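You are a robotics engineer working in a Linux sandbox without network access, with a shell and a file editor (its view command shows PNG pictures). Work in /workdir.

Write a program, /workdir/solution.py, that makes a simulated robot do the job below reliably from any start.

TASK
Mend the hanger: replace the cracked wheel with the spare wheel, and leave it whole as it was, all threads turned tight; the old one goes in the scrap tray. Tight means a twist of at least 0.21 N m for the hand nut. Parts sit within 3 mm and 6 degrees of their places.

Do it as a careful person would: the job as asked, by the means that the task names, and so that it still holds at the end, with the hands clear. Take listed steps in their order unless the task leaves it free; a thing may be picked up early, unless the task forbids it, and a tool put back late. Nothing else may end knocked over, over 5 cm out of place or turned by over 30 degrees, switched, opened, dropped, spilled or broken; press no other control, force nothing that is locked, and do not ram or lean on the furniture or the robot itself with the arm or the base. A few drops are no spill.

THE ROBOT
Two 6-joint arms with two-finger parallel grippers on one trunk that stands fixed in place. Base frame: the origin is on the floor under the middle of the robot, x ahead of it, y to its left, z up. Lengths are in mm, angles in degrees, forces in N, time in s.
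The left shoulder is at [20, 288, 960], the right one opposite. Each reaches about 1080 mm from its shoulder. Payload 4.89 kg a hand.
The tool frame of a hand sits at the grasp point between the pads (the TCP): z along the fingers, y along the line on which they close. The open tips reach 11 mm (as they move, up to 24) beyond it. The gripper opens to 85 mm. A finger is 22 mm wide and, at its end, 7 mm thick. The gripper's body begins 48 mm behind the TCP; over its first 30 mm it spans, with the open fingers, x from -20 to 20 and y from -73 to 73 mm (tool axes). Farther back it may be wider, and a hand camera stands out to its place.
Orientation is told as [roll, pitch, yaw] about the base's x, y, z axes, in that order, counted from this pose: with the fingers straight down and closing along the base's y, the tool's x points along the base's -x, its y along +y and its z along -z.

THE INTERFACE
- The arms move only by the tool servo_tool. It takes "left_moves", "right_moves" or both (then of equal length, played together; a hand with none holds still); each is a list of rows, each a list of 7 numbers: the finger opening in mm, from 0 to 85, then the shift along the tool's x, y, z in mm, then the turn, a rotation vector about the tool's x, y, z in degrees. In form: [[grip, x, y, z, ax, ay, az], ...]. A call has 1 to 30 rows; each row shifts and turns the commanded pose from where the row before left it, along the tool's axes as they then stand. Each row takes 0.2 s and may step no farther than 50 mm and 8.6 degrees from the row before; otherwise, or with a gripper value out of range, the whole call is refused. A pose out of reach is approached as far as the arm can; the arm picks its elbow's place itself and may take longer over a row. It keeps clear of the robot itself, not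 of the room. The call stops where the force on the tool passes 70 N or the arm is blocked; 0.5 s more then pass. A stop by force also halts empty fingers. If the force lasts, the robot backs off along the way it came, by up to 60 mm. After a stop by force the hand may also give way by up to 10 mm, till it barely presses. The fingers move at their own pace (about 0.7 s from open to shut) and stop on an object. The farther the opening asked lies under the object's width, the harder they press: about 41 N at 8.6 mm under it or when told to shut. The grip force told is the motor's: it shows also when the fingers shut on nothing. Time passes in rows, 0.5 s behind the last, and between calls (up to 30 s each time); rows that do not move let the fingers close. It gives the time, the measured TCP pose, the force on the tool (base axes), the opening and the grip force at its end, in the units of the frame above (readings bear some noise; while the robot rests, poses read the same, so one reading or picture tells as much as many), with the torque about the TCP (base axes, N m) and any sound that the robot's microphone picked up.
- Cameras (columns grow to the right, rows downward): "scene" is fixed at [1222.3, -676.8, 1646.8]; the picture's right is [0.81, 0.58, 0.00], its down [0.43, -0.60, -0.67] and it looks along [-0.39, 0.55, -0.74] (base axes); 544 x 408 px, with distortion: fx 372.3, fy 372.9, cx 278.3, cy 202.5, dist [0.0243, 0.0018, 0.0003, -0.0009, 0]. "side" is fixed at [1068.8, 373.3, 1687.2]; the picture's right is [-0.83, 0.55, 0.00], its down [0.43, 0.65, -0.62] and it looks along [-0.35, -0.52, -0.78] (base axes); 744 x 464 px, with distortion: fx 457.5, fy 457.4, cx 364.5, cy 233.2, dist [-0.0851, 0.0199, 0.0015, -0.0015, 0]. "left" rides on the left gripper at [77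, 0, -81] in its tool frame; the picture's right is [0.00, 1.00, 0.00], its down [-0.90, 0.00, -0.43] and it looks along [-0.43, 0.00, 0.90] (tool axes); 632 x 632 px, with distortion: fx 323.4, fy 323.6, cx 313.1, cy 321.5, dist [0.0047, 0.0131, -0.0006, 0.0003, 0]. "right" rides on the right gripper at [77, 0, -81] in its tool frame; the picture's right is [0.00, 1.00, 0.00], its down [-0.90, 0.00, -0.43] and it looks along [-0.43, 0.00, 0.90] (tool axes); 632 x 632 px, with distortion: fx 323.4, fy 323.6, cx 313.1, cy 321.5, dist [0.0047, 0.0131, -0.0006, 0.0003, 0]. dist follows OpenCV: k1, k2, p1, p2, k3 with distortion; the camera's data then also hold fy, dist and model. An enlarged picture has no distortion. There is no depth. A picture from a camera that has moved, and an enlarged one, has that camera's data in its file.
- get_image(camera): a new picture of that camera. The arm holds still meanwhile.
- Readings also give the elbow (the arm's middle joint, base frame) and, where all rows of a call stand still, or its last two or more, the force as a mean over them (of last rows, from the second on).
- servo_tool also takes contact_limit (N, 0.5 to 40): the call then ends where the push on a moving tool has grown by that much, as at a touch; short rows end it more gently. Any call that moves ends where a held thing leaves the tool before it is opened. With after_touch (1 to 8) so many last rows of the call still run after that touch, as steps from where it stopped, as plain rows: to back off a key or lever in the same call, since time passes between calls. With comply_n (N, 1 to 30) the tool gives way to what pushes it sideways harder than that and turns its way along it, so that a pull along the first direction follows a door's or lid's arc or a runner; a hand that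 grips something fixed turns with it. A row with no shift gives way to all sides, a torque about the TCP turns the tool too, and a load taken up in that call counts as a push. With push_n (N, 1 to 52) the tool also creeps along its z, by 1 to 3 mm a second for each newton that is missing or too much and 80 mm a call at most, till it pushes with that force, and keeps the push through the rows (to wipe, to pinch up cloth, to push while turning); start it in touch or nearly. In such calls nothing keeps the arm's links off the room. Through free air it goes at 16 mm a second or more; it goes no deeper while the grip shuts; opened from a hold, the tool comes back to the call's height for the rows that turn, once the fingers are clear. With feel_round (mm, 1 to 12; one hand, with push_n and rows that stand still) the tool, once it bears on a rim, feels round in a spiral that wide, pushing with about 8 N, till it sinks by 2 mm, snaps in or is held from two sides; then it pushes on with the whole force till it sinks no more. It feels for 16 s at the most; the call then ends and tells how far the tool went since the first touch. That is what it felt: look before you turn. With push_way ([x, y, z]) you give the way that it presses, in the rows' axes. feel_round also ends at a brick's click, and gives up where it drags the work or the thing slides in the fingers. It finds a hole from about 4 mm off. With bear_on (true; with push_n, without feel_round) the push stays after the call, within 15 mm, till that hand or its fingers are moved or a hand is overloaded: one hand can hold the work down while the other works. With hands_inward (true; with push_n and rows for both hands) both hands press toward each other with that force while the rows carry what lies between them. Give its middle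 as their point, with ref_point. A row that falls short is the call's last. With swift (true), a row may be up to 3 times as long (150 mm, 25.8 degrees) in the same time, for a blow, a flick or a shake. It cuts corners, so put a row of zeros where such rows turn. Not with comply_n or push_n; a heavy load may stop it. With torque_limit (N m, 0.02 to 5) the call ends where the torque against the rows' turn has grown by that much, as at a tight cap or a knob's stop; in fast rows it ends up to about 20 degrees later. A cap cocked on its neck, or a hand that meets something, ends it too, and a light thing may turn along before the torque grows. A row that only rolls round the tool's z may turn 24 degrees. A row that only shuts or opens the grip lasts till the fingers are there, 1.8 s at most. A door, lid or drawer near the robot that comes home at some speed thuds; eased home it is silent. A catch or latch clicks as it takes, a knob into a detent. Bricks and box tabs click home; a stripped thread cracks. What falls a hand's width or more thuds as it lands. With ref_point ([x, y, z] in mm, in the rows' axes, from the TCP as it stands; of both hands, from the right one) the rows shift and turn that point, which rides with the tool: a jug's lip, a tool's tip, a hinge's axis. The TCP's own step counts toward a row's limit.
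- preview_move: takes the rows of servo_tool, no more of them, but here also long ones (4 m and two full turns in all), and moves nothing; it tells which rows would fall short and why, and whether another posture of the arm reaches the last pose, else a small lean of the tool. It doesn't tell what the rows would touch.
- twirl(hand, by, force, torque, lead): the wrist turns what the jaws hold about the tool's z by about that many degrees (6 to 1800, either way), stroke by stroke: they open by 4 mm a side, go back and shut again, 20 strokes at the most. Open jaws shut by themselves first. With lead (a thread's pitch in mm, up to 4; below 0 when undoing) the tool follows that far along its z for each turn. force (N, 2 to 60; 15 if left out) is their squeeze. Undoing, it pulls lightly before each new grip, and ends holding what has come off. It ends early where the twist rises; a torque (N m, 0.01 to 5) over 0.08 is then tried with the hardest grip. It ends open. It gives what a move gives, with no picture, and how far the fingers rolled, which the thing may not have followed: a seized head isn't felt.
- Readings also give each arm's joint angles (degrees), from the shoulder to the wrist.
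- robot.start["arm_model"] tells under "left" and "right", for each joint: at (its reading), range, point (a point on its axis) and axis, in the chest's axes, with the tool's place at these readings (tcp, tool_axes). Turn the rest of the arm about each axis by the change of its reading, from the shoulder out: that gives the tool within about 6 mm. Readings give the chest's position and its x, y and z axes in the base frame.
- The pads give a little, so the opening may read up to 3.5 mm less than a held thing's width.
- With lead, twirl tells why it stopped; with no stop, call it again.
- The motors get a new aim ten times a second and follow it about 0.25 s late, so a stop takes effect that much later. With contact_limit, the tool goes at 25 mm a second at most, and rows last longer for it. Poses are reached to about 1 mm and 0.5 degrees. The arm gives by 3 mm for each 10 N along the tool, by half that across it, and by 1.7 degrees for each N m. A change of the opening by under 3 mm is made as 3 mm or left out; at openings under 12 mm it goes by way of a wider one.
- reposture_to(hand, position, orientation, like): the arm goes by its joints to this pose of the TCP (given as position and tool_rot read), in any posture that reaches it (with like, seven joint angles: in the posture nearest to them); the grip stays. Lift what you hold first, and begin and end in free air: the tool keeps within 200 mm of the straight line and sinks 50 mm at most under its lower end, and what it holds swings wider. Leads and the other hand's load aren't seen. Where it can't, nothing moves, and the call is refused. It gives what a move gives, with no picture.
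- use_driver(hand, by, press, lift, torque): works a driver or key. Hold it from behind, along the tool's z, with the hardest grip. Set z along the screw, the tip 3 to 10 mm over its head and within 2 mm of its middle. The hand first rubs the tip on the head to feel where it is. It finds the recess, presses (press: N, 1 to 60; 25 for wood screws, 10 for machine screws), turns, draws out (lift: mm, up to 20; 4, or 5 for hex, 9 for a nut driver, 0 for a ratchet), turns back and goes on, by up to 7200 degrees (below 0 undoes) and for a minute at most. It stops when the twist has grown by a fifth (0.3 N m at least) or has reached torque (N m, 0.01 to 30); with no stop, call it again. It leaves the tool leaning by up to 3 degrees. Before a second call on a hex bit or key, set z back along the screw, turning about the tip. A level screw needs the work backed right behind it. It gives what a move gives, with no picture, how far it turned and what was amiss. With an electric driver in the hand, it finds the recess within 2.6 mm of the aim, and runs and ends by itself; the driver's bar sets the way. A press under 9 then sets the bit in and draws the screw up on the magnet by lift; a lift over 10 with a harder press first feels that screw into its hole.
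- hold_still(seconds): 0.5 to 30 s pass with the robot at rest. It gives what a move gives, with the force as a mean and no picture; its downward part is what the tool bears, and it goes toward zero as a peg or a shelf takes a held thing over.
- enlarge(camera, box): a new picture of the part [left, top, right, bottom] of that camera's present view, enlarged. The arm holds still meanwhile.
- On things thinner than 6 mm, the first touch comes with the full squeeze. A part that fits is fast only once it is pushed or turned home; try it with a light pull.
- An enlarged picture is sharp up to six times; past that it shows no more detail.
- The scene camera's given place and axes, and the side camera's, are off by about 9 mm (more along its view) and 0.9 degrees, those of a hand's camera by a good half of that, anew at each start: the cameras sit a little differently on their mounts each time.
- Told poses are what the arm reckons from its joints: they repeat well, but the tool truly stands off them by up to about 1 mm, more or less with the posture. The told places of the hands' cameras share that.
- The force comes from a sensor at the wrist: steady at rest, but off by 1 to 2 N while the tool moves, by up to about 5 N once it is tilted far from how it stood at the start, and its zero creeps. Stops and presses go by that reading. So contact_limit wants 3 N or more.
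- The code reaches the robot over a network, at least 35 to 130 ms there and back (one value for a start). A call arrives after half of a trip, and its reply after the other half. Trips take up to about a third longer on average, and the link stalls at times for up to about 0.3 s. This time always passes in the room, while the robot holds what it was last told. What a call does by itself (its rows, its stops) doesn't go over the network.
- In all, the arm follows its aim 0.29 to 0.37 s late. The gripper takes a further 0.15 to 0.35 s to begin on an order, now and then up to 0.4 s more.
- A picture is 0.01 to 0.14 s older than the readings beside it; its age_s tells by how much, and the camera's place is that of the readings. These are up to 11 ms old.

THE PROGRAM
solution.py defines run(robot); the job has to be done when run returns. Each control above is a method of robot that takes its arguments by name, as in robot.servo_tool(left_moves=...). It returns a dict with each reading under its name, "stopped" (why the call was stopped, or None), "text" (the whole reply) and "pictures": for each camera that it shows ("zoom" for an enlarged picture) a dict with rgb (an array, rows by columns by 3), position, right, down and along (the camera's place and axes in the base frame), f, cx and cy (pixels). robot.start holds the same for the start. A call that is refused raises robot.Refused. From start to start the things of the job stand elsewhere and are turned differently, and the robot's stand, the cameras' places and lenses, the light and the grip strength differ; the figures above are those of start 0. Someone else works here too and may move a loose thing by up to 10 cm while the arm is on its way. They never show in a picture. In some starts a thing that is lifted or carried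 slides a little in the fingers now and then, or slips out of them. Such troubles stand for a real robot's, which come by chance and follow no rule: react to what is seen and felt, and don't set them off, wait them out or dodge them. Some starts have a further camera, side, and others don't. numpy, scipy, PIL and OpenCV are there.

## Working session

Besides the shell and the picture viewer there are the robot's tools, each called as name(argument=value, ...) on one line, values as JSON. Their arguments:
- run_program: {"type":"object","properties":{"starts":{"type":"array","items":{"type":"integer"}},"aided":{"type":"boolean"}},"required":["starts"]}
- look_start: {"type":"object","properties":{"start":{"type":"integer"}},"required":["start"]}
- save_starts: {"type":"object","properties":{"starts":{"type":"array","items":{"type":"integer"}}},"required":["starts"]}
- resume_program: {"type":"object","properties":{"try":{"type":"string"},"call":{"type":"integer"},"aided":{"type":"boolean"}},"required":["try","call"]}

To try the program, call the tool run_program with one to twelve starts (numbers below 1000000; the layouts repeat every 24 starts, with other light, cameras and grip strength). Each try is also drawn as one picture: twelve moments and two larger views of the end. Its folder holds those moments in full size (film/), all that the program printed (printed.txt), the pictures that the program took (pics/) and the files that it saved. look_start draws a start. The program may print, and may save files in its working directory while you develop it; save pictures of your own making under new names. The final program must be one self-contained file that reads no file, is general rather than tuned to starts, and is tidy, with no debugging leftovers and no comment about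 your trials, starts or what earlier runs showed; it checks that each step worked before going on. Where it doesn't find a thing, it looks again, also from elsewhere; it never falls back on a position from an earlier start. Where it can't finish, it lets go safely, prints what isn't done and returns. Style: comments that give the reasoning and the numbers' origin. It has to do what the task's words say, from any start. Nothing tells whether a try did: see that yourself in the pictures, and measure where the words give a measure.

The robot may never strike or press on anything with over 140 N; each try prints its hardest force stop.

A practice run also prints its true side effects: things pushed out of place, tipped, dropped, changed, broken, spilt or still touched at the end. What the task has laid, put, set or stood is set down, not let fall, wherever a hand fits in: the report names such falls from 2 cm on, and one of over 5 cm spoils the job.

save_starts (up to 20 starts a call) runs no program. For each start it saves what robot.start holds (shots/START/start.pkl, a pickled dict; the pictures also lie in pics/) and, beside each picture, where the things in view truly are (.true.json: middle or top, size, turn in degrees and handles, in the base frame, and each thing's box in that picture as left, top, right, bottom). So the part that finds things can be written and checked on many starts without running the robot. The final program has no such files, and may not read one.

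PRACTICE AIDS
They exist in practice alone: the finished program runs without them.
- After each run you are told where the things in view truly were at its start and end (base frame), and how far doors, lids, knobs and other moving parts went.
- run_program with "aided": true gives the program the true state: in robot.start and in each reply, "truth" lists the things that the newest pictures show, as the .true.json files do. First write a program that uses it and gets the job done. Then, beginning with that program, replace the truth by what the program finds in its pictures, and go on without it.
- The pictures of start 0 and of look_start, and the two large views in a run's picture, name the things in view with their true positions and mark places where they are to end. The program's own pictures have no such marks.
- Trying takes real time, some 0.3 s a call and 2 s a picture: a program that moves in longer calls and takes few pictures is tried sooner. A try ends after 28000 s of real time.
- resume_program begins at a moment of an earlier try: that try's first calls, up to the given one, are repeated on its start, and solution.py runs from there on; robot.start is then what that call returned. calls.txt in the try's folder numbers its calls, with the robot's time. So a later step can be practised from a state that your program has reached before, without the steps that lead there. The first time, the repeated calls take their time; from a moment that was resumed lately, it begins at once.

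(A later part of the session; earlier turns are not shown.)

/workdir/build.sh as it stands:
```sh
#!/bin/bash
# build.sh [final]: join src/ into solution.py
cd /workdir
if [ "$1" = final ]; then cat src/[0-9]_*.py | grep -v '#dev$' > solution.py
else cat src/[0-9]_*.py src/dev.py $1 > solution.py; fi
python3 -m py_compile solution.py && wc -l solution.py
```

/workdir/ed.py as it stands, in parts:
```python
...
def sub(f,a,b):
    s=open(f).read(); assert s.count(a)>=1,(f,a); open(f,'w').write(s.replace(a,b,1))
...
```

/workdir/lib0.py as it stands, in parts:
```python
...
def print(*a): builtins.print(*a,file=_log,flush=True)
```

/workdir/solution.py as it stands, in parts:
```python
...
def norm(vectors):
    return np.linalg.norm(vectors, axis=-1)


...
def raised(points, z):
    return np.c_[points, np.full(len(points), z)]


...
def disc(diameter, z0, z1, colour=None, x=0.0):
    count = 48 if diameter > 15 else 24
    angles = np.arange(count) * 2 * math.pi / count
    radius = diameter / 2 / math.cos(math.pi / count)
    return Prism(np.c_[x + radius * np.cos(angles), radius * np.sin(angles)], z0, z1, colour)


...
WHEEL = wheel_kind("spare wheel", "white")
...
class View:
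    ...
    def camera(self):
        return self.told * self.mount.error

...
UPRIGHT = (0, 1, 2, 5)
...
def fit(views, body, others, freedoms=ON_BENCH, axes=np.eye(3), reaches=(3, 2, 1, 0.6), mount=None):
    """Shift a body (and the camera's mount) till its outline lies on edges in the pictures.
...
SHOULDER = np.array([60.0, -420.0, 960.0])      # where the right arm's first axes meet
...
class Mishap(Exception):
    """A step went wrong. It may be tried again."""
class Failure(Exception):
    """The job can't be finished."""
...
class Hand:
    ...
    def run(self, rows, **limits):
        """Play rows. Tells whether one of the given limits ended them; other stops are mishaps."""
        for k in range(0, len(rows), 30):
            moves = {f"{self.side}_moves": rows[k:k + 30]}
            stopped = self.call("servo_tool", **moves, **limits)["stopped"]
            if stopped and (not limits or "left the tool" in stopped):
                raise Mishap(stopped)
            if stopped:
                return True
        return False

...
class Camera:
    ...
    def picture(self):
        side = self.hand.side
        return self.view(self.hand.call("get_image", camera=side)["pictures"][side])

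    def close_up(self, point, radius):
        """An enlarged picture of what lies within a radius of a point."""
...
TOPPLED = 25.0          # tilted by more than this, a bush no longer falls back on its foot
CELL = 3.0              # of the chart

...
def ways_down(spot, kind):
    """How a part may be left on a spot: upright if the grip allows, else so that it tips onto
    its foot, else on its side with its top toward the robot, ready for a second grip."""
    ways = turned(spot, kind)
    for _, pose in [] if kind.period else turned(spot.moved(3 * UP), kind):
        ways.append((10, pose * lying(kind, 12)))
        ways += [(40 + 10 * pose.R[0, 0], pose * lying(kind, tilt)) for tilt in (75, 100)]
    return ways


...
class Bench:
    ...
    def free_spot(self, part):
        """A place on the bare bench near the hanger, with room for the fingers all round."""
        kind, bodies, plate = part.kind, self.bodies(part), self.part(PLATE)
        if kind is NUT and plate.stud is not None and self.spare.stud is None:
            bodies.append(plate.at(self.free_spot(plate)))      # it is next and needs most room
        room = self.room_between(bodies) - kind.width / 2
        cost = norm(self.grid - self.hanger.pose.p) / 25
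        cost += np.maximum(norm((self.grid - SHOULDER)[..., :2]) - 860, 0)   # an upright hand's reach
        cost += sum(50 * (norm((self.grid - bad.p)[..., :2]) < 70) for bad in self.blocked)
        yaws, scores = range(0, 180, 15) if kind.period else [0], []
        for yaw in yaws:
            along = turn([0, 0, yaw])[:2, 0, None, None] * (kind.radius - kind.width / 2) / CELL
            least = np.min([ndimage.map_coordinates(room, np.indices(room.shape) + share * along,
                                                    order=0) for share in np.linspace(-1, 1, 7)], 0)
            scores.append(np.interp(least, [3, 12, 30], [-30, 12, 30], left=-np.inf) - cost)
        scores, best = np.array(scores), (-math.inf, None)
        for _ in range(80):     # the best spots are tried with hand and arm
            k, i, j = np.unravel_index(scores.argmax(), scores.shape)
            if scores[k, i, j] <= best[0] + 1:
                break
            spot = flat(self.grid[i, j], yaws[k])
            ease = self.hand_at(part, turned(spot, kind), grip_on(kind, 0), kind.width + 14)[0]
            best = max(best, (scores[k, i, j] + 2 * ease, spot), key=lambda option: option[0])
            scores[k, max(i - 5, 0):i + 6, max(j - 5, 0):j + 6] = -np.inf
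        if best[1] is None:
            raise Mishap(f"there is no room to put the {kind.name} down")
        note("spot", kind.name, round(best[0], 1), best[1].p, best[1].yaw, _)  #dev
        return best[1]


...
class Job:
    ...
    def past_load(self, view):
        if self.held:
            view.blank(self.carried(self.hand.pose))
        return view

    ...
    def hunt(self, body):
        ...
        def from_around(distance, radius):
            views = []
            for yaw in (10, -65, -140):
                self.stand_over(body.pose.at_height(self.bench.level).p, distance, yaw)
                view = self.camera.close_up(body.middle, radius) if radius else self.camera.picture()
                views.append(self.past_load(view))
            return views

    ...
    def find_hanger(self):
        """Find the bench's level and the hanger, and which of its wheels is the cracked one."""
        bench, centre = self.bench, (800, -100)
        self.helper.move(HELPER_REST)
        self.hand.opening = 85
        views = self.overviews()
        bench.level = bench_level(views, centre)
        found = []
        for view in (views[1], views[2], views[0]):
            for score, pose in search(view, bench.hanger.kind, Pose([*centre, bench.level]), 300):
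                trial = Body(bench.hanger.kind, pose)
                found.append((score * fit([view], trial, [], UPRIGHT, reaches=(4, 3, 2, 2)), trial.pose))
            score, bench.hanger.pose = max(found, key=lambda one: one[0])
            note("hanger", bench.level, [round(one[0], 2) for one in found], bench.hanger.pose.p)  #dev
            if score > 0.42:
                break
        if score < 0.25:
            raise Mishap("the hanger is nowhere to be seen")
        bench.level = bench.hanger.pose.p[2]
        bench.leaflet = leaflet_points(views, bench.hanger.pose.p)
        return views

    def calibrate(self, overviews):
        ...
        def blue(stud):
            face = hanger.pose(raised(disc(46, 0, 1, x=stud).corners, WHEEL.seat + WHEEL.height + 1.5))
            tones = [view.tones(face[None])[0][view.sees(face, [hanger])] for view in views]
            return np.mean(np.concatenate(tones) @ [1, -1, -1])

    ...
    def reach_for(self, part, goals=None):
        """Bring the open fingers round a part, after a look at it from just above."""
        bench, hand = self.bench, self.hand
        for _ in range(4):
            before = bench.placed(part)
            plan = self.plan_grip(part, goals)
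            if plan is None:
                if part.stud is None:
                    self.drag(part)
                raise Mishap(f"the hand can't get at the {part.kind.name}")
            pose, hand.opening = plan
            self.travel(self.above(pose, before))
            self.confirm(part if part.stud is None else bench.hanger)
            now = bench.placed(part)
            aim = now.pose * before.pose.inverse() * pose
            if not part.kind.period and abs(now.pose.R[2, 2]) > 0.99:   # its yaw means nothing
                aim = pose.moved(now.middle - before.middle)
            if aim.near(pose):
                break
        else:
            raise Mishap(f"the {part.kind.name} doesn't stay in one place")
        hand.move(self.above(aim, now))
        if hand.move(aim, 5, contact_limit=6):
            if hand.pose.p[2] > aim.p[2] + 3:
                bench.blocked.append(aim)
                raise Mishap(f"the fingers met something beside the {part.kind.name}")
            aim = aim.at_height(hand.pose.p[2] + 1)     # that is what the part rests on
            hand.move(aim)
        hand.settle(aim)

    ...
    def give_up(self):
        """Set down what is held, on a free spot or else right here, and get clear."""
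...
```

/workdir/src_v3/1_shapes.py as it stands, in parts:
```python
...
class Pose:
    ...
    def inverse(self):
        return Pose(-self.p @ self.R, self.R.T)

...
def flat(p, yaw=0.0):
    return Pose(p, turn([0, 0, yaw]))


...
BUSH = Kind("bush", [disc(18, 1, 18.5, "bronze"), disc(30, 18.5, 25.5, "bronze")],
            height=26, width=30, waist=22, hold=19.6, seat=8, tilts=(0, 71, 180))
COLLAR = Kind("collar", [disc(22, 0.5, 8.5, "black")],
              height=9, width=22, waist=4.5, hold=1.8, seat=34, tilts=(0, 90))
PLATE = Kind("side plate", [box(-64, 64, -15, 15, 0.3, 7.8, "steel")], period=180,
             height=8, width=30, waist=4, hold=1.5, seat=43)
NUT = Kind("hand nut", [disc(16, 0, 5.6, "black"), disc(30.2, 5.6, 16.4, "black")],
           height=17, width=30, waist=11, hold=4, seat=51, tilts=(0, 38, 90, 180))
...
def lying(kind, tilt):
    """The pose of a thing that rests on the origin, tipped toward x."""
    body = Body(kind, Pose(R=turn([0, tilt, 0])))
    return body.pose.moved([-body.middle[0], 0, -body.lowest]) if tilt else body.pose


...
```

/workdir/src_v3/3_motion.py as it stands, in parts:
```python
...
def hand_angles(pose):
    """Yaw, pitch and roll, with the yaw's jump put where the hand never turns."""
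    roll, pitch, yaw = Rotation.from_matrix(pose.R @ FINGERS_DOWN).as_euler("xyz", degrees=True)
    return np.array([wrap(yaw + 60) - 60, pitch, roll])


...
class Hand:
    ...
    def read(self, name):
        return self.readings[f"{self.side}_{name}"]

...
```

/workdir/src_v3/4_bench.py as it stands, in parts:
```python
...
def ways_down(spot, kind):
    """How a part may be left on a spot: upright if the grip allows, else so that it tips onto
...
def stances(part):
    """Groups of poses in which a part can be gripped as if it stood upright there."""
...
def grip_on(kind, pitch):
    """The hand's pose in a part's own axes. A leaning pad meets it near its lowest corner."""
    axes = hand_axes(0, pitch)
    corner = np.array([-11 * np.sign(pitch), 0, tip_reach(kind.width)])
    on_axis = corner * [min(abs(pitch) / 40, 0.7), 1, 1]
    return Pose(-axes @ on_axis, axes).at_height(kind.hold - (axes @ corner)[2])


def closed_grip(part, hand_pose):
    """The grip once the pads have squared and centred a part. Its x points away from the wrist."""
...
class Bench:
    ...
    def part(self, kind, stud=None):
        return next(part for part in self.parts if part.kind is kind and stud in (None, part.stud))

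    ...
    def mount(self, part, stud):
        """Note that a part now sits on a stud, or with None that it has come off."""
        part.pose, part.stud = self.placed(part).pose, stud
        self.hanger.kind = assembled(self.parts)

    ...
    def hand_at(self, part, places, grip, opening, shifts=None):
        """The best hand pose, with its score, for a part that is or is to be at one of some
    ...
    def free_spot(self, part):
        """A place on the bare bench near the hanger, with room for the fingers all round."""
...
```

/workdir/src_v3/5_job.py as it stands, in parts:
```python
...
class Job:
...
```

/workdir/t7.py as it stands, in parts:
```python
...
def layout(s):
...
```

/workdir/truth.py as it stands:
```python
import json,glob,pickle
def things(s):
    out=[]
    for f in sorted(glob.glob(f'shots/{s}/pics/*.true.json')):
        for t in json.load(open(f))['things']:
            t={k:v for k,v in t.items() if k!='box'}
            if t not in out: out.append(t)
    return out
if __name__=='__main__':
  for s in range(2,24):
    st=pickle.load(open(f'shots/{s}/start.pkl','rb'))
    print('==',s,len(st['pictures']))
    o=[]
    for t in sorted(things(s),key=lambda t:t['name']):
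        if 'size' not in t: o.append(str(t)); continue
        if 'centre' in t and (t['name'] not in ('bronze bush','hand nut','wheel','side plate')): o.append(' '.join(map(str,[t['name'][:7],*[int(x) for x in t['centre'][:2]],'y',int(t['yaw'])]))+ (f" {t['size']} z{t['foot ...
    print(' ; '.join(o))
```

```bash
cd /workdir && sed -n 381,745p src/5_job.py
```

```text
            self.unscrew(part)
            grip = grip_on(NUT, 0)
        else:
            hand.set_opening(part.kind.width - SQUEEZE)
            grip = closed_grip(bench.placed(part), hand.pose)
        note("gripped", part.kind.name, hand.read("width"), hand.read("gripper_force"), hand.read("force"))  #dev
        if not hand.holds(part.kind):
            raise Mishap(f"the fingers missed the {part.kind.name}")
        self.held, self.grip, self.hunted = part, grip, None
        bench.mount(part, None)
        self.raise_held()

    def raise_held(self):
        """Straight up, and slowly: a part that binds on its stud would lift the frame."""
        self.hand.move(self.above(self.hand.pose, self.carried(self.hand.pose)), 6)
        note("   raised", self.hand.read("force"))  #dev
        self.check_held()

    def check_held(self):
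        if not self.hand.holds(self.held.kind):
            raise Mishap(f"the {self.held.kind.name} slipped out")

    def check_grip(self, view):
        """See whether the held part has slid or turned between the pads."""
        self.check_held()
        tool, expected = self.hand.pose, self.carried(self.hand.pose)

        def fitted(x=0, z=0, angle=0):
            waist = Pose(expected.pose([0, 0, expected.kind.waist]), tool.R)
            slide = waist * Pose([x, 0, z], turn([0, angle, 0])) * waist.inverse()
            trial = expected.at(slide * expected.pose)
            return fit([view], trial, [], BETWEEN_PADS, tool.R), trial

        quality, seen = fitted()
        if quality < 0.85:
            wider = max((fitted(x, z, angle) for x in (-6, 0, 6) for z in (-4, 0, 4)
                         for angle in range(-30, 31, 6)), key=lambda option: option[0])
            if wider[0] > quality + 0.15:
                quality, seen = wider
        # Along its line of sight the camera is good to 2 mm only.
        slide, sight = seen.middle - expected.middle, unit(expected.middle - view.camera.p)
        doubt = np.clip(slide @ sight, -2, 2) * sight
        tilt = (expected.pose.inverse() * seen.pose).tilt
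        note("in hand", expected.kind.name, round(quality, 2), slide @ tool.R, round(tilt, 1), norm(slide - doubt), expected.middle, truth(seen)); snap(view, [seen])  #dev
        if quality > FOUND and tilt > (3 if expected.kind is PLATE else 5):
            self.grip = seen.pose.moved(-doubt).inverse() * tool
        elif quality > FOUND and norm(slide - doubt) > 1.2:
            self.grip = expected.pose.moved(slide - doubt).inverse() * tool

    def lower(self, aim, force):
        """Down till the held part bears on something. Returns how far over the aim that is."""
        hand = self.hand
        if not hand.move(hand.pose.at_height(aim.p[2] - 9), 2.5, contact_limit=force):
            raise Mishap(f"the {self.held.kind.name} found nothing to stand on")
        note("lowered", self.held.kind.name, hand.pose.p - aim.p, hand.read("force"))  #dev
        return hand.pose.p[2] - aim.p[2]

    def thread(self, aim):
        """Lower the held part over its stud. It can catch on the stud's end, its shoulder or
        the wheel, 6.5 mm over its seat at the least: then try harder, and from all round."""
        high = self.lower(aim, 4)
        for k in range(10):
            if high < 3.5:
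                break
            aside = turn([0, 0, 137.5 * k])[:, 0] * 0.85 * math.sqrt(k)
            self.hand.move(aim.moved(aside + (high + 2) * UP), 1)
            high = self.lower(aim, 9)
        return high

    def put(self, support, offsets):
        """Set the held part down at one of some (cost, offset) pairs from its support."""
        bench, hand, part = self.bench, self.hand, self.held
        opening = part.kind.width + 6
        for _ in range(5):
            before = support.pose
            goals = [(cost, before * offset) for cost, offset in offsets]
            pose = bench.hand_at(part, goals, self.grip, opening)[1]
            if pose is None:
                bench.blocked.append(goals[0][1] * self.grip)
                raise Mishap(f"the hand can't get to where the {part.kind.name} goes")
            final = self.carried(pose)
            self.travel(self.above(pose, final))
            view = self.camera.close_up(final.pose.at_height(bench.level + 40).p, 100)
            self.check_grip(view)
            if support is not bench.top:
                self.confirm(support, view)
            final.pose = support.pose * before.inverse() * final.pose
            aim = final.pose * self.grip
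            if aim.near(pose):
                break
        else:
            raise Mishap(f"the {support.kind.name} doesn't stay in one place")
        hand.move(self.above(aim, final))
        if support is bench.hanger:
            hand.settle(self.above(aim, final))
            arrived = self.thread(aim) < 3.5
        else:
            arrived = self.lower(aim, 5) < 6
        self.check_held()
        if not arrived:
            bench.blocked.append(aim)
            raise Mishap(f"the {part.kind.name} doesn't go down to its place")
        hand.set_opening(opening)
        part.pose, self.held = final.pose.moved((hand.pose.p - aim.p) * [1, 1, 0]), None
        hand.move(self.above(hand.pose, final), 10)

    def transfer(self, part, support, offsets):
        if not self.held:
            self.take(part, [(cost, support.pose * offset) for cost, offset in offsets])
        self.put(support, offsets)

    def park(self, part):
        self.transfer(part, self.bench.top, ways_down(self.bench.free_spot(part), part.kind))
        if part.pose.tilt > 5:
            self.hunt(part)

    def deliver(self, part, support, offset):
        """Bring a part to its place. What has toppled, or is still in the hand after every
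        second mishap, is first stood on the bench for a fresh grip."""
        if self.held and self.retries % 2 == 0:
            self.park(part)
        for _ in range(4):
            if not self.held and self.bench.placed(part).pose.tilt > TOPPLED:
                self.park(part)
        self.transfer(part, support, turned(Pose(offset), part.kind))

    def scrap(self, wheel):
        tray = self.bench.tray
        if self.held or tray.gap(self.bench.placed(wheel).middle[None]) > -8:
            self.deliver(wheel, tray, [0, 0, TRAY_FLOOR])

    def fit_on(self, part, stud):
        """Put a part on its stud, and see that it sits there."""
        bench = self.bench
        if part.stud != stud:
            self.deliver(part, bench.hanger, [stud, 0, part.seat])
            view = self.camera.close_up(part.middle, 100)
            self.confirm(bench.hanger, view)
            self.confirm(part, view)
            note("   offset", (bench.hanger.pose.inverse() * part.pose).p)  #dev
            bench.mount(part, bench.stud_under(part))
        if part.stud != stud:
            raise Mishap(f"the {part.kind.name} doesn't sit in its place")

    # ------------------------------------------------------------ the nuts

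    def regrip(self, nut, yaw):
        """Open, swing round to a yaw and take the nut again."""
        hand, rows = self.hand, []
        if hand.opening < NUT.width:
            hand.opening = NUT.width + 8
            rows.append(hand.row())
        rows += hand.roll_rows(hand.yaw - yaw, 24)
        rows.append(hand.row([0, 0, hand.pose.p[2] - self.bench.on_nut(nut)[2]]))
        hand.opening = NUT.width - SQUEEZE
        hand.run(rows + [hand.row()])
        if not hand.holds(NUT):
            raise Mishap("the fingers missed the nut")

    def twist(self, nut, angle, rate, **limits):
        """Turn the gripped nut, on with a positive angle, and keep count of it."""
        hand, before = self.hand, self.hand.yaw
        try:
            return hand.run(hand.roll_rows(angle, rate, PITCH), **limits)
        finally:
            nut.undone += hand.yaw - before
            note("   twist", round(nut.undone), hand.read("position"), hand.read("force"), hand.read("torque"), hand.read("width"))  #dev

    def loosen(self, nut):
        """A sixth of a turn takes all the tension out."""
        self.reach_for(nut)
        low, high = self.bench.swing(nut)
        note("swing", low, high)  #dev
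        while nut.undone < 50:
            self.regrip(nut, np.clip(self.hand.yaw, low, max(low, high - 60)))
            self.twist(nut, -min(60, high - low), 8)
        self.leave()

    def unscrew(self, nut):
        """Turn a nut off, till a light pull no longer brings the hanger's weight along."""
        hand, (low, high) = self.hand, self.bench.swing(nut)
        empty = hand.rest()[0][2]
        while nut.undone < FREE + 4 * 360:
            self.regrip(nut, low)
            self.twist(nut, low - high, 24)
            if nut.undone > FREE + 180:
                hand.run([hand.row([0, 0, -2])] * 2)
                pull = empty - hand.rest()[0][2]
                note("pull", pull)  #dev
                if pull < 2:
                    nut.undone = FREE
                    return
                hand.run([hand.row([0, 0, 2])] * 2)
        raise Failure("a nut doesn't come off its stud")

    def run_down(self, nut):
        """Spin a nut on till half a turn is left. Beyond that the loose frame would turn along."""
        self.reach_for(nut)
        low, high = self.bench.swing(nut)
        while nut.undone > 220:
            self.regrip(nut, high)
            if self.twist(nut, min(high - low, nut.undone - 180), 24, torque_limit=BEARING):
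                break
        self.leave()

    def tighten(self, nut):
        """In strokes till the nut bears, then in small steps till its twist is enough.

        A stop by torque turns back a little and so loosens it again: the steps have no limit.
        """
        hand = self.hand
        self.reach_for(nut)
        low, high = self.bench.swing(nut)
        zero, twists = hand.rest()[1][2], [0.0]
        # Weak pads slip over the knurl; then a smaller margin has to do.
        while max(twists) < np.interp(len(twists), [20, 50], [1.7 * TIGHT, 1.2 * TIGHT]):
            if len(twists) > 70:
                raise Mishap("a nut turns without getting tight")
            if hand.opening > NUT.width or hand.yaw < low + 4:
                self.regrip(nut, high)
            if max(twists[-5:]) >= BEARING:
                stopped = self.twist(nut, 4, 2)     # worth 0.08 N m at the most
            else:
                stopped = self.twist(nut, hand.yaw - low, 7, torque_limit=BEARING)
            twists.append(BEARING if stopped else hand.read("torque")[2] - zero)
        note("tight", round(nut.undone), np.round(twists, 2).tolist())  #dev
        nut.undone = 0.0
        self.leave()
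        top = self.bench.placed(nut).pose([0, 0, NUT.height])
        high = self.touch(top) - top[2]
        note("nut top", high)  #dev
        if high > 2.5:
            raise Failure("a nut has jammed over its seat")

    def leave(self):
        """Let go of a nut and rise clear of it."""
        hand = self.hand
        hand.set_opening(NUT.width + 12)
        hand.move(hand.pose.at_height(self.bench.level + CARRY + grip_on(NUT, 0).p[2]), 15)
        self.bench.hanger.kind = assembled(self.bench.parts)

    def with_frame_held(self, work, nuts):
        """Work on the nuts while the left hand presses the frame's stem to the bench.

        Alone the frame spins at 0.15 N m. On the stem, 80 mm from either nut, 20 N hold it.
        """
        bench, helper = self.bench, self.helper
        self.hand.opening = NUT.width + 14
        self.stand_over(bench.hanger.pose.p, 120, -150)
        self.confirm(bench.hanger)
        aside, pose, helper.opening = self.hand.pose, bench.stem_hold(), ASTRIDE
        note("hold", pose.p, hand_angles(pose), spare_reach("left", pose))  #dev
        near, far = pose.moved(12 * UP), pose.moved(40 * UP - 130 * pose.R[:, 2])
        try:
            helper.move(far)
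            helper.move(near, 20)
            helper.settle(near)
            touched = helper.move(pose.moved(-6 * UP), 2, contact_limit=4)
            note("held", helper.pose.p - pose.p)  #dev
            if not touched or abs(helper.pose.p[2] - pose.p[2]) > 3.5:
                raise Mishap("the left hand missed the frame")
            helper.run([helper.row()] * 5, push_n=20, push_way=list(-pose.R[2]), bear_on=True)
            bench.helper = np.concatenate([Body(kind, helper.pose).surface()
                                           for kind in (hand_kind(ASTRIDE), WRIST)])
            for nut in nuts:
                work(nut)
        finally:
            with suppress(Mishap):      # the left arm needs the room that it had when it came
                self.get_clear()
                self.travel(aside)
            bench.helper = np.empty((0, 3))
            helper.move(helper.pose.moved(20 * UP), 8)
            helper.move(far)
            helper.move(HELPER_REST)

    # ------------------------------------------------------------ the whole

    def inspect(self, wheel):
        """A last look at the tray and at the hanger."""
        for body in (self.bench.tray, wheel, self.bench.hanger):
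            self.stand_over(body.pose.p, 150, -20)
            self.confirm(body)
            if body is wheel:
                self.scrap(wheel)
        self.travel(OVERVIEWS[1])

    def get_clear(self):
        """Open the hand and raise it over all that stands near the hanger."""
        hand, self.held = self.hand, None
        hand.set_opening(min(hand.read("width") + 6, 85))
        hand.move(hand.pose.at_height(max(hand.pose.p[2], self.bench.level + CARRY + 30)), 10)

    def recover(self):
        """After a mishap: get clear, with the part if it is still held, else look for it."""
        hand, part = self.hand, self.held
        hand.rest()
        self.bench.hanger.kind = assembled(self.bench.parts)
        if part and hand.holds(part.kind):
            if self.carried(hand.pose).lowest < self.bench.level + CARRY - 2:
                self.raise_held()
        elif part:
            part.pose = flat(self.carried(hand.pose).middle).at_height(self.bench.level)
            self.get_clear()
            self.hunt(part)
        else:
            self.get_clear()

    def attempt(self, step, *arguments):
        reason = self.hunted = None
        for self.retries in range(10):
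            try:
                if reason and self.bench.level:
                    self.recover()
                return step(*arguments)
            except Mishap as mishap:
                reason = str(mishap)
                note("MISHAP", reason); snap(self.camera.picture(), []); note(truth())  #dev
        raise Failure(reason)

    def give_up(self):
        """Set down what is held, on a free spot or else right here, and get clear."""
        with suppress(Mishap):
            if self.held:
                self.park(self.held)
        with suppress(Mishap):
            if self.held:
                self.lower(self.hand.pose.at_height(self.bench.level + 20), 5)
        with suppress(Mishap):
            if self.bench.level:
                self.get_clear()

    def steps(self):
        """What is to be done, in order, as (words, method, arguments...)."""
        bench = self.bench
        yield "find the hanger, the spare wheel and the tray", self.look_round
        cracked, plate = bench.part(CRACKED), bench.part(PLATE)
        stud = cracked.stud
        bush, collar = bench.part(BUSH, stud), bench.part(COLLAR, stud)
        nuts = [bench.part(NUT, x) for x in STUDS]
        yield "loosen the nuts", self.with_frame_held, self.loosen, nuts[::-1]
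        for part in (*nuts, plate, collar, bush):
            yield f"take off the {part.kind.name}", self.park, part
        yield "put the cracked wheel in the tray", self.scrap, cracked
        for part, x in ((bench.spare, stud), (bush, stud), (collar, stud), (plate, 0.0)):
            yield f"fit the {part.kind.name}", self.fit_on, part, x
        for nut, x in zip(nuts[::-1], STUDS[::-1]):
            yield "set a nut on its stud", self.fit_on, nut, x
            yield "run the nut down", self.run_down, nut
        yield "tighten the nuts", self.with_frame_held, self.tighten, nuts
        yield "check the work", self.inspect, cracked


def run(robot):
    job = Job(robot)
    steps = job.steps()
    for words, *step in steps:
        note("=====", words)  #dev
        try:
            job.attempt(*step)
        except Failure as failure:
            job.give_up()
            print(f"Stopped, since {failure}.")
            print("Not done:", "; ".join([words] + [later for later, *_ in steps]))
            return
    print("The hanger is mended and the cracked wheel is in the tray.")
```

```bash
cd /workdir && ls runs | tail -8; ./lg 019_103 150 2>/dev/null | sed -n '/take off the bush/,/put the cracked/p' | head -70; ./build.sh final; awk 'length>100{print FILENAME": "FNR": "length}' solution.py; ./build.sh
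```

```text
018_start84
018_start85
019_start103
019_start104
019_start105
019_start106
019_start108
019_start109
1750 solution.py
solution.py: 1014: 102
solution.py: 1192: 101
solution.py: 1243: 105
solution.py: 1289: 103
1809 solution.py
```

```bash
cd /workdir && cat t16.py; cat ed.py; nproc
```

```text
# Monte Carlo: can a displaced / dropped part be got at?
import sys
exec(open('t7.py').read().split("if __name__")[0])
note=lambda *a:None
rng=np.random.default_rng(int(sys.argv[1]))
for s in map(int,sys.argv[2:]):
    b=layout(s); j=Job.__new__(Job); j.bench=b
    ps=(b.part(NUT,-45),b.part(NUT,45),b.part(PLATE),b.part(COLLAR,-45),b.part(BUSH,-45)); home={}
    for p in ps:
        sp=b.free_spot(p); home[p]=b.placed(p).pose; b.mount(p,None); p.pose=sp
    for p in ps[1:]:
      for rep in range(3):
        old=p.pose
        while True:
            if rng.random()<.5: c=old.p+turn([0,0,rng.uniform(0,360)])[:,0]*rng.uniform(40,100); yaw=old.yaw+rng.uniform(-20,20)
            else: u=rng.random(); c=old.p*u+home[p].p*(1-u)+rng.normal(0,10,3); yaw=old.yaw+(1-u)*wrap(home[p].yaw-old.yaw,180)
            if not p.kind.period: yaw=rng.uniform(0,360)
            tilt=71 if p.kind is BUSH else 0
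            p.pose=flat([*c[:2],860],yaw)*lying(p.kind,tilt)
            pts=np.r_[p.surface(),p.vertices,p.surface()+3*UP]
            if min(o.gap(pts).min() for o in b.bodies(p))>0 and norm(b.leaflet[:,None]-pts[::9]).min()>5: break
        t0=time.time()
        try:
            r='ok'
            for n in range(3):
                if j.plan_grip(p,ways_down(b.free_spot(p),p.kind)): break
                sh,pose,o=j.plan_drag(p); r+=' drag %s %s %d;'%(sh[:2].round(),hand_angles(pose)[:2].round(),o); p.pose=p.pose.moved(sh)
            else: r+=' STUCK'
        except Mishap as m: r=str(m)
        if r!='ok' or time.time()-t0>12: print(s,p.kind.name,p.middle.round(),round(yaw%360),'rel',b.hanger.pose.inverse()(p.middle).round(),r,'%.0fs'%(time.time()-t0),flush=True)
        p.pose=old
S,V,M,B,J=['/workdir/src/'+f+'.py' for f in ('1_shapes','2_vision','3_motion','4_bench','5_job')]
def sub(f,a,b):
    s=open(f).read(); assert s.count(a)>=1,(f,a); open(f,'w').write(s.replace(a,b,1))
def between(f,a,b,new):
    s=open(f).read(); i=s.index(a); j=s.index(b,i) if b else len(s); open(f,'w').write(s[:i]+new+s[j:])
2
```

```bash
cd /workdir && ./lg 019_start103 150 | sed -n '/take off the bush/,/fit the collar/p' | head -90; cat t7.py | head -50
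```

```text
379.4 ===== take off the bush
379.4 spot bush 20.8 [888.6 -373.3 860.6] 0.0 4
379.4 plan bush -2.2 [-53.5 0.0 0.0] 44
383.2 confirm hanger 0.91 0.98 [847.0 -255.5 860.6] -83.5 moved [-0.1 0.5 0.0] 
393.0 gripped bush 29.6 35.5 [-0.9 -0.4 0.0]
396.1    raised [-0.4 -0.2 -1.5]
398.2    stop right [889.0 -374.3 980.7] [-0.5 0.1 -0.2] [0.01 -0.06 0.03] row 7 (right hand): the held thing left the tool; the commanded pose is now
398.2 MISHAP row 7 (right hand): the held thing left the tool; the commanded pose is now the measured one
398.2 []
414.6 locate bush 0.92 (array([ 914.8 -369.6  873.1]) 177 )
432.9 locate bush 0.93 (array([ 915.3 -369.3  873.1]) 179 )
432.9 spot bush 20.8 [888.6 -373.3 860.6] 0.0 4
432.9 plan bush -78.5 [-172.2 40.0 0.0] 44
445.0 confirm bush 1.0 1.0 [914.9 -369.2 886.1] 179.5 moved [-0.3 -0.1 0.0] 
455.2 gripped bush 20.0 0.2 [-1.3 -1.3 -0.2]
455.2 MISHAP the fingers missed the bush
455.2 []
460.4 spot bush 20.8 [888.6 -373.3 860.6] 0.0 4
460.4 plan bush -78.4 [-172.8 40.0 0.0] 44
464.4 confirm bush 0.0 0.0 [913.5 -369.9 886.1] 179.5 moved [-1.5 -0.7 0.0] 
481.8 locate bush 0.84 (array([ 914.3 -290.9  871.7]) 179 )
499.0 locate bush 0.89 (array([ 914.4 -291.   872.9]) 179 )
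499.0 MISHAP the bush doesnt stay in its place
499.0 []
506.6 spot bush 20.8 [888.6 -373.3 860.6] 0.0 4
506.6 drag bush [914.4 -291.0 872.9] [-13.9 -78.8 0.0] [-20.7 -16.0 0.0] [-1.9 0.6 13.8] 42
514.5 confirm bush 0.91 0.91 [914.1 -290.8 885.9] -177.3 moved [-0.1 -0.1 0.0] 
525.9 dragged 29.6 [-0.5 -0.2 -0.2]
542.5 locate bush 0.87 (array([ 900.5 -369.   873.4]) 177 )
560.3 locate bush 0.84 (array([ 900.9 -368.5  873.3]) 177 )
560.3 MISHAP the hand cant get at the bush
560.3 []
567.9 spot bush 20.8 [888.6 -373.3 860.6] 0.0 4
567.9 drag bush [900.9 -368.5 873.3] [-9.4 -3.4 0.0] [-46.0 0.0 0.0] [0.2 -0.4 11.3] 42
575.0 confirm bush 0.97 0.97 [900.8 -368.0 886.3] -176.4 moved [0.2 -0.1 0.0] 
582.9 dragged 29.6 [0.1 -0.3 0.0]
599.6 locate bush 0.88 (array([ 890.8 -372.   873.4]) 177 )
623.5 locate bush 0.89 (array([ 891.6 -372.   872.7]) 179 )
623.5 MISHAP the hand cant get at the bush
623.5 []
631.1 spot bush 20.8 [888.6 -373.3 860.6] 0.0 4
631.1 plan bush -80.6 [-170.9 40.0 0.0] 44
638.6 confirm bush 1.0 1.0 [891.1 -371.8 885.7] -178.5 moved [-0.4 0.1 0.0] 
645.2 gripped bush 30.0 33.4 [-1.0 -1.6 -0.1]
648.7    raised [-0.6 -1.6 -1.6]
658.8 in hand bush 0.96 [0.3 -0.0 0.5] 0.5 0.52 [888.2 -372.4 955.8] 
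667.9 lowered bush [0.2 -0.9 -3.4] [-0.5 -0.1 0.9]
685.7 locate bush 0.83 (array([ 880.7 -369.6  871.6]) 68 )
705.9 locate bush 0.76 (array([ 880.6 -369.4  873. ]) 68 )
705.9 ===== put the cracked wheel in the tray
705.9 plan cracked wheel -5.1 [-53.5 -16.0 -0.0] 72
714.9 confirm hanger 0.91 0.94 [847.0 -255.9 860.6] -83.6 moved [0.0 -0.4 0.0] 
725.1 gripped cracked wheel 57.7 40.0 [-0.4 0.1 0.4]
728.3    raised [-0.4 -0.5 -0.7]
731.0 in hand cracked wheel 0.75 [0.7 -0.0 -1.6] 0.2 0.46 [841.5 38.5 947.5] 
731.0 confirm scrap tray 0.83 0.83 [841.5 38.2 860.6] 5.1 moved [-0.3 0.0 0.0] 
740.5 lowered cracked wheel [0.1 0.5 -0.0] [-0.9 -0.6 0.9]
744.3 ===== fit the spare wheel
744.3 plan spare wheel -3.0 [-40.8 0.0 0.0] 72
747.1 confirm spare wheel 1.0 1.0 [824.3 -116.9 860.6] -0.3 moved [0.5 0.1 0.0] 
758.0 gripped spare wheel 58.1 33.5 [0.0 -0.6 0.9]
761.3    raised [-0.6 0.0 -0.9]
762.9 in hand spare wheel 0.92 [0.7 -0.0 -1.0] 0.4 0.18 [842.3 -211.7 947.5] 
762.9 confirm hanger 0.97 0.97 [846.8 -255.8 860.6] -83.7 moved [-0.2 0.1 0.0] 
774.9 lowered spare wheel [0.4 0.3 0.0] [-0.7 -0.4 1.0]
778.5 confirm hanger 0.9 0.89 [847.1 -255.9 860.6] -83.6 moved [0.3 -0.1 0.0] 
778.5 confirm spare wheel 0.92 0.92 [842.2 -210.9 868.6] 125.7 moved [-0.1 -0.1 0.0] 
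778.5    offset [-45.3 0.1 8.0]
778.5 ===== fit the bush
778.5 spot bush 25.2 [846.6 -136.3 860.6] 0.0 1
778.5 plan bush -39.2 [-56.2 -8.0 0.0] 44
782.6 confirm bush 0.67 0.67 [873.5 -358.7 868.1] -62.3 moved [-0.4 0.7 0.0] 
792.6 gripped bush 29.2 34.8 [-0.6 0.2 0.3]
795.1    stop right [884.6 -375.5 947.3] [-0.4 -0.2 -0.5] [0.04 -0.07 -0.01] row 10 (right hand): the held thing left the tool; the commanded pose is 
795.1 MISHAP row 10 (right hand): the held thing left the tool; the commanded pose is now the measured one
795.1 []
812.5 locate bush 0.77 (array([ 881.7 -376.7  871.5]) 68 )
833.3 locate bush 0.77 (array([ 881.8 -376.4  873.3]) 68 )
833.3 spot bush 25.2 [846.6 -136.3 860.6] 0.0 1
833.3 plan bush -39.5 [-59.1 -16.0 0.0] 44
844.7 confirm bush 0.81 0.81 [875.5 -365.8 868.4] -61.0 moved [-0.2 0.3 0.0] 
854.9 gripped bush 29.6 32.9 [-1.0 -0.3 0.5]
858.4    raised [-1.0 -0.4 -1.2]
861.4 in hand bush 0.84 [1.2 0.0 -0.0] 0.8 0.92 [846.3 -135.8 952.0] 
870.9 lowered bush [0.9 0.1 -2.1] [-0.9 0.4 1.2]
886.6 locate bush 0.51 (array([ 846.6 -132.4  870.2]) 69 )
903.9 locate bush 0.77 (array([ 846.3 -132.3  872. ]) 69 )
903.9 spot bush 25.2 [846.6 -136.3 860.6] 0.0 1
903.9 plan bush -16.5 [-137.9 24.0 0.0] 44
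911.2 confirm bush 0.87 0.87 [855.1 -124.2 867.3] -142.3 moved [-0.2 0.0 0.0] 
# planners on the true layouts, synthetic chart
import os,sys,time
exec(''.join(open('src/'+f).read() for f in sorted(os.listdir('src')) if f[0].isdigit()))
from truth import things
class FV:
    def __init__(s,bare): s.b=bare
    def tones(s,g): return np.where(s.b(g)[...,None],0,np.ones(3))
    def sees(s,g): return np.ones(g.shape[:2],bool)
def layout(s):
    T={t['name']:t for t in things(s) if 'centre' in t}
    b=Bench(); b.level=860.; F=T['side plate']
    P=lambda n:flat([*T[n]['centre'][:2],860],T[n]['yaw'])
    b.hanger.pose=P('side plate')
    if 'scrap tray' in T: b.tray.pose=P('scrap tray')
    else: t=[t for t in things(s) if t['name']=='scrap tray'][0]; b.tray.pose=flat([*t['top'][:2],860],t['yaw'])
    b.spare.pose=P('spare wheel')
    L=P('door hanger leaflet') if 'door hanger leaflet' in T else flat([820,-640,860],-90)
    b.leaflet=L([[a,-96+u*.454,u*.891] for a in range(-210,211,20) for u in range(0,301,10)])
    def bare(g):
        l=L.inverse()(g); return (g[...,0]<L.p[0]+140)&~((abs(l[...,0])<210)&(abs(l[...,1])<96))
    b.chart([FV(bare)]); return b
if __name__=='__main__':
  ims=[]
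  for s in map(int,sys.argv[1:]) if sys.argv[1:] else range(24):
    b=layout(s); t0=time.time()
    nuts=[b.part(NUT,x) for x in STUDS]
    j=Job.__new__(Job); j.bench=b; out=[]
    note=lambda *a:out.append('s%.0f'%a[2] if a[0]=='spot' else '%.0f:%d/%d'%(a[2],*np.round(a[3][:2])))
    out.append('N%.0f'%min(b.arm_room('right',Pose(b.on_nut(n),hand_axes(0))) for n in nuts))
    pg=j.plan_grip
    def pg2(*a):
        r=pg(*a)
        if r is None: raise Mishap('NOGRIP')
        if b.arm_room('right',r[0])<15: out.append('(a%.0f)'%b.arm_room('right',r[0]))
    j.plan_grip=pg2
    ps=(*nuts,b.part(PLATE),b.part(COLLAR,-45),b.part(BUSH,-45))
    try:
        for p in ps:
            sp=b.free_spot(p)
            if p.kind is not NUT: j.plan_grip(p,ways_down(sp,p.kind))
            else: del out[-2]
            b.mount(p,None); p.pose=sp
        ims.append(np.uint8(b.bare*120+b.cover(b.bodies())*120)[70:190,::-1][::-1,:230])
        out.append('|'); p=b.part(CRACKED); j.plan_grip(p,turned(b.tray.pose*Pose([0,0,4]),p.kind)); b.mount(p,None); p.pose=None
        for p,x in ((b.spare,-45),(ps[4],-45),(ps[3],-45),(ps[2],0),(ps[1],45),(ps[0],-45)):
            p.undone=FREE*(p.kind is NUT)
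            j.plan_grip(p,turned(b.hanger.pose*Pose([x,0,p.seat]),p.kind)); b.mount(p,x)
    except Mishap as m: out.append(str(m))
    print(s,*out,'%.0fs'%(time.time()-t0),flush=True)
  if len(ims)==24: cv2.imwrite('/tmp/m.png',np.vstack([np.hstack(ims[i:i+4]) for i in range(0,24,4)]))
```

```bash
cd /workdir && cat > t20.py <<'EOF'
import sys
exec(open('t7.py').read().split("if __name__")[0])
note=lambda *a:None
b=layout(7); j=Job.__new__(Job); j.bench=b
ps=(b.part(NUT,-45),b.part(NUT,45),b.part(PLATE),b.part(COLLAR,-45),b.part(BUSH,-45))
for p in ps:
    sp=b.free_spot(p); b.mount(p,None); p.pose=sp; print(p.kind.name,sp.p)
p=ps[4]
for c,tilt in (((900,-368),177),((914,-291),179),((850,-140),180)):
    p.pose=flat([*c,860],30)*lying(BUSH,tilt)
    goals=ways_down(b.free_spot(p),BUSH)
    print(c)
    for pitch in range(-48,73,8):
        sc,pose=b.hand_at(p,stances(p)[0],grip_on(BUSH,pitch),44)
        if pose is None: print(pitch,'no pick'); continue
        g=closed_grip(p,pose); s2,p2=b.hand_at(p,goals,g,36)
        print(pitch,round(sc,1),hand_angles(pose).round(),'|',round(s2,1),p2 and (hand_angles(p2).round(),round((p2*g.inverse()).tilt)))
EOF
python3 t20.py
```

```text
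hand nut [ 780. -331.  860.]
hand nut [ 828. -373.  860.]
side plate [ 750. -148.  860.]
collar [ 885. -364.  860.]
bush [ 753. -388.  860.]
(900, -368)
-48 no pick
-40 -14.2 [-30. -40.  -0.] | -52.9 (array([40., 42., -0.]), 100)
-32 -5.6 [-20. -32.   0.] | -67.8 (array([-170.,   50.,    0.]), 100)
-24 -5.1 [-20. -24.  -0.] | -67.8 (array([-170.,   58.,    0.]), 100)
-16 -4.7 [-20. -16.  -0.] | -67.8 (array([-170.,   66.,   -0.]), 100)
-8 -4.2 [-10.  -8.  -0.] | -inf None
0 -7.5 [-10.   0.   0.] | -inf None
8 -16.2 [-170.    8.    0.] | -inf None
16 -18.3 [-170.   16.    0.] | -inf None
24 -15.6 [-170.   24.    0.] | -inf None
32 -16.5 [-170.   32.    0.] | -inf None
40 -19.9 [-170.   40.    0.] | -42.9 (array([-110.,  -43.,    0.]), 100)
48 no pick
56 no pick
64 no pick
72 no pick
(914, -291)
-48 no pick
-40 no pick
-32 -8.4 [ 10. -32.   0.] | -67.5 (array([-170.,   49.,    0.]), 100)
-24 -4.0 [ 10. -24.  -0.] | -67.4 (array([-170.,   57.,    0.]), 100)
-16 -2.5 [-20. -16.   0.] | -67.9 (array([-170.,   65.,    0.]), 100)
-8 -3.1 [-0. -8. -0.] | -74.3 (array([-160.,   73.,    0.]), 100)
0 no pick
8 -4.0 [-160.    8.    0.] | -inf None
16 -3.8 [-160.   16.    0.] | -inf None
24 -5.4 [-150.   24.    0.] | -inf None
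32 -10.2 [-160.   32.    0.] | -inf None
40 no pick
48 no pick
56 no pick
64 no pick
72 no pick
(850, -140)
-48 no pick
-40 -14.3 [-40. -40.   0.] | -45.9 (array([40., 40.,  0.]), 100)
-32 -12.8 [-40. -32.   0.] | -67.4 (array([-170.,   48.,    0.]), 100)
-24 -10.3 [-40. -24.   0.] | -66.9 (array([-170.,   56.,   -0.]), 100)
-16 -9.0 [-40. -16.   0.] | -67.9 (array([-170.,   64.,   -0.]), 100)
-8 -8.0 [-40.  -8.   0.] | -73.6 (array([-160.,   72.,    0.]), 100)
0 -6.8 [-130.    0.    0.] | -inf None
8 -7.6 [-130.    8.    0.] | -inf None
16 -8.8 [-130.   16.    0.] | -inf None
24 -10.6 [-130.   24.    0.] | -inf None
32 -12.1 [-130.   32.    0.] | -51.7 (array([-110.,  -48.,    0.]), 100)
40 no pick
48 no pick
56 no pick
64 no pick
72 no pick
```

```bash
cd /workdir && cat > /tmp/e.py <<'EOF'
from ed import *
sub(B,"""        cost += np.maximum(norm((self.grid - SHOULDER)[..., :2]) - 860, 0)   # an upright hand's reach
""","""        cost += np.maximum(norm((self.grid - SHOULDER)[..., :2]) - UPRIGHT_REACH, 0)
""")
sub(B,"""CELL = 3.0 ""","""UPRIGHT_REACH = 860.0   # farther from the shoulder, the hand has to lean
CELL = 3.0 """)
sub(B,"""        ways += [(40 + 10 * pose.R[0, 0], pose * lying(kind, tilt)) for tilt in (75, 100)]
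""","""        # What stood on its head must be turned past its tipping point, which is 113 for a nut.
        ways += [(cost + 10 * pose.R[0, 0], pose * lying(kind, tilt))
                 for cost, tilt in ((40, 75), (40, 100), (50, 108))]
""")
sub(J,"""                view = self.camera.close_up(body.middle, radius) if radius else self.camera.picture()
                views.append(self.past_load(view))
""","""                views.append(self.past_load(self.camera.close_up(body.middle, radius) if radius
                                            else self.camera.picture()))
""")
sub(J,"""                found.append((score * fit([view], trial, [], UPRIGHT, reaches=(4, 3, 2, 2)), trial.pose))
""","""                quality = fit([view], trial, [], UPRIGHT, reaches=(4, 3, 2, 2))
                found.append((score * quality, trial.pose))
""")
sub(J,"""            face = hanger.pose(raised(disc(46, 0, 1, x=stud).corners, WHEEL.seat + WHEEL.height + 1.5))
""","""            ring = disc(46, 0, 1, x=stud).corners
            face = hanger.pose(raised(ring, WHEEL.seat + WHEEL.height + 1.5))
""")
sub(J,"""            if plan is None:
                if part.stud is None:
""","""            if plan is None:        # either end of the way may be too cramped
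                bench.blocked.append(goals[0][1])
                if part.stud is None:
""")
sub(J,"""            raise Failure("a nut has jammed over its seat")
""","""            raise Failure("a nut has jammed over its seat")
        print(f"A hand nut is tight, at {max(twists):.2f} N m.")
""")
sub(J,"""                reason = str(mishap)
""","""                reason = str(mishap)
                print(f"Mishap: {reason}.")
""")
sub(J,"""        except Failure as failure:
            job.give_up()
            print(f"Stopped, since {failure}.")
""","""        except Exception as failure:        # whatever it is, nothing may stay in the hand
            job.give_up()
            print(f"Stopped: {failure}.")
            import traceback; note(traceback.format_exc())  #dev
""")
sub(M,"""            if stopped and (not limits or "left the tool" in stopped):
                raise Mishap(stopped)
""","""            if stopped and "left the tool" in stopped:
                raise Mishap("a part slipped out of the fingers")
            if stopped and not limits:
                raise Mishap(f"the {self.side} arm was stopped ({stopped})")
""")
EOF
python3 /tmp/e.py 2>&1 || PYTHONPATH=. python3 /tmp/e.py; ./build.sh final; awk 'length>100{print FILENAME": "FNR": "length}' solution.py; grep -n -e 'note(' -e DEV -e q0 -e snap -e 'truth' -e '\.rgb' solution.py; ./build.sh; python3 t20.py | sed -n 6,22p
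```

```text
1760 solution.py
1820 solution.py
(900, -368)
-48 no pick
-40 -14.2 [-30. -40.  -0.] | -52.9 (array([40., 42., -0.]), 100)
-32 -5.6 [-20. -32.   0.] | -65.7 (array([40., 42.,  0.]), 108)
-24 -5.1 [-20. -24.  -0.] | -67.8 (array([-170.,   58.,    0.]), 100)
-16 -4.7 [-20. -16.  -0.] | -67.8 (array([-170.,   66.,   -0.]), 100)
-8 -4.2 [-10.  -8.  -0.] | -78.3 (array([-170.,   66.,    0.]), 108)
0 -7.5 [-10.   0.   0.] | -inf None
8 -16.2 [-170.    8.    0.] | -inf None
16 -18.3 [-170.   16.    0.] | -inf None
24 -15.6 [-170.   24.    0.] | -inf None
32 -16.5 [-170.   32.    0.] | -52.9 (array([-110.,  -43.,    0.]), 108)
40 -19.9 [-170.   40.    0.] | -42.9 (array([-110.,  -43.,    0.]), 100)
48 no pick
56 no pick
64 no pick
72 no pick
```

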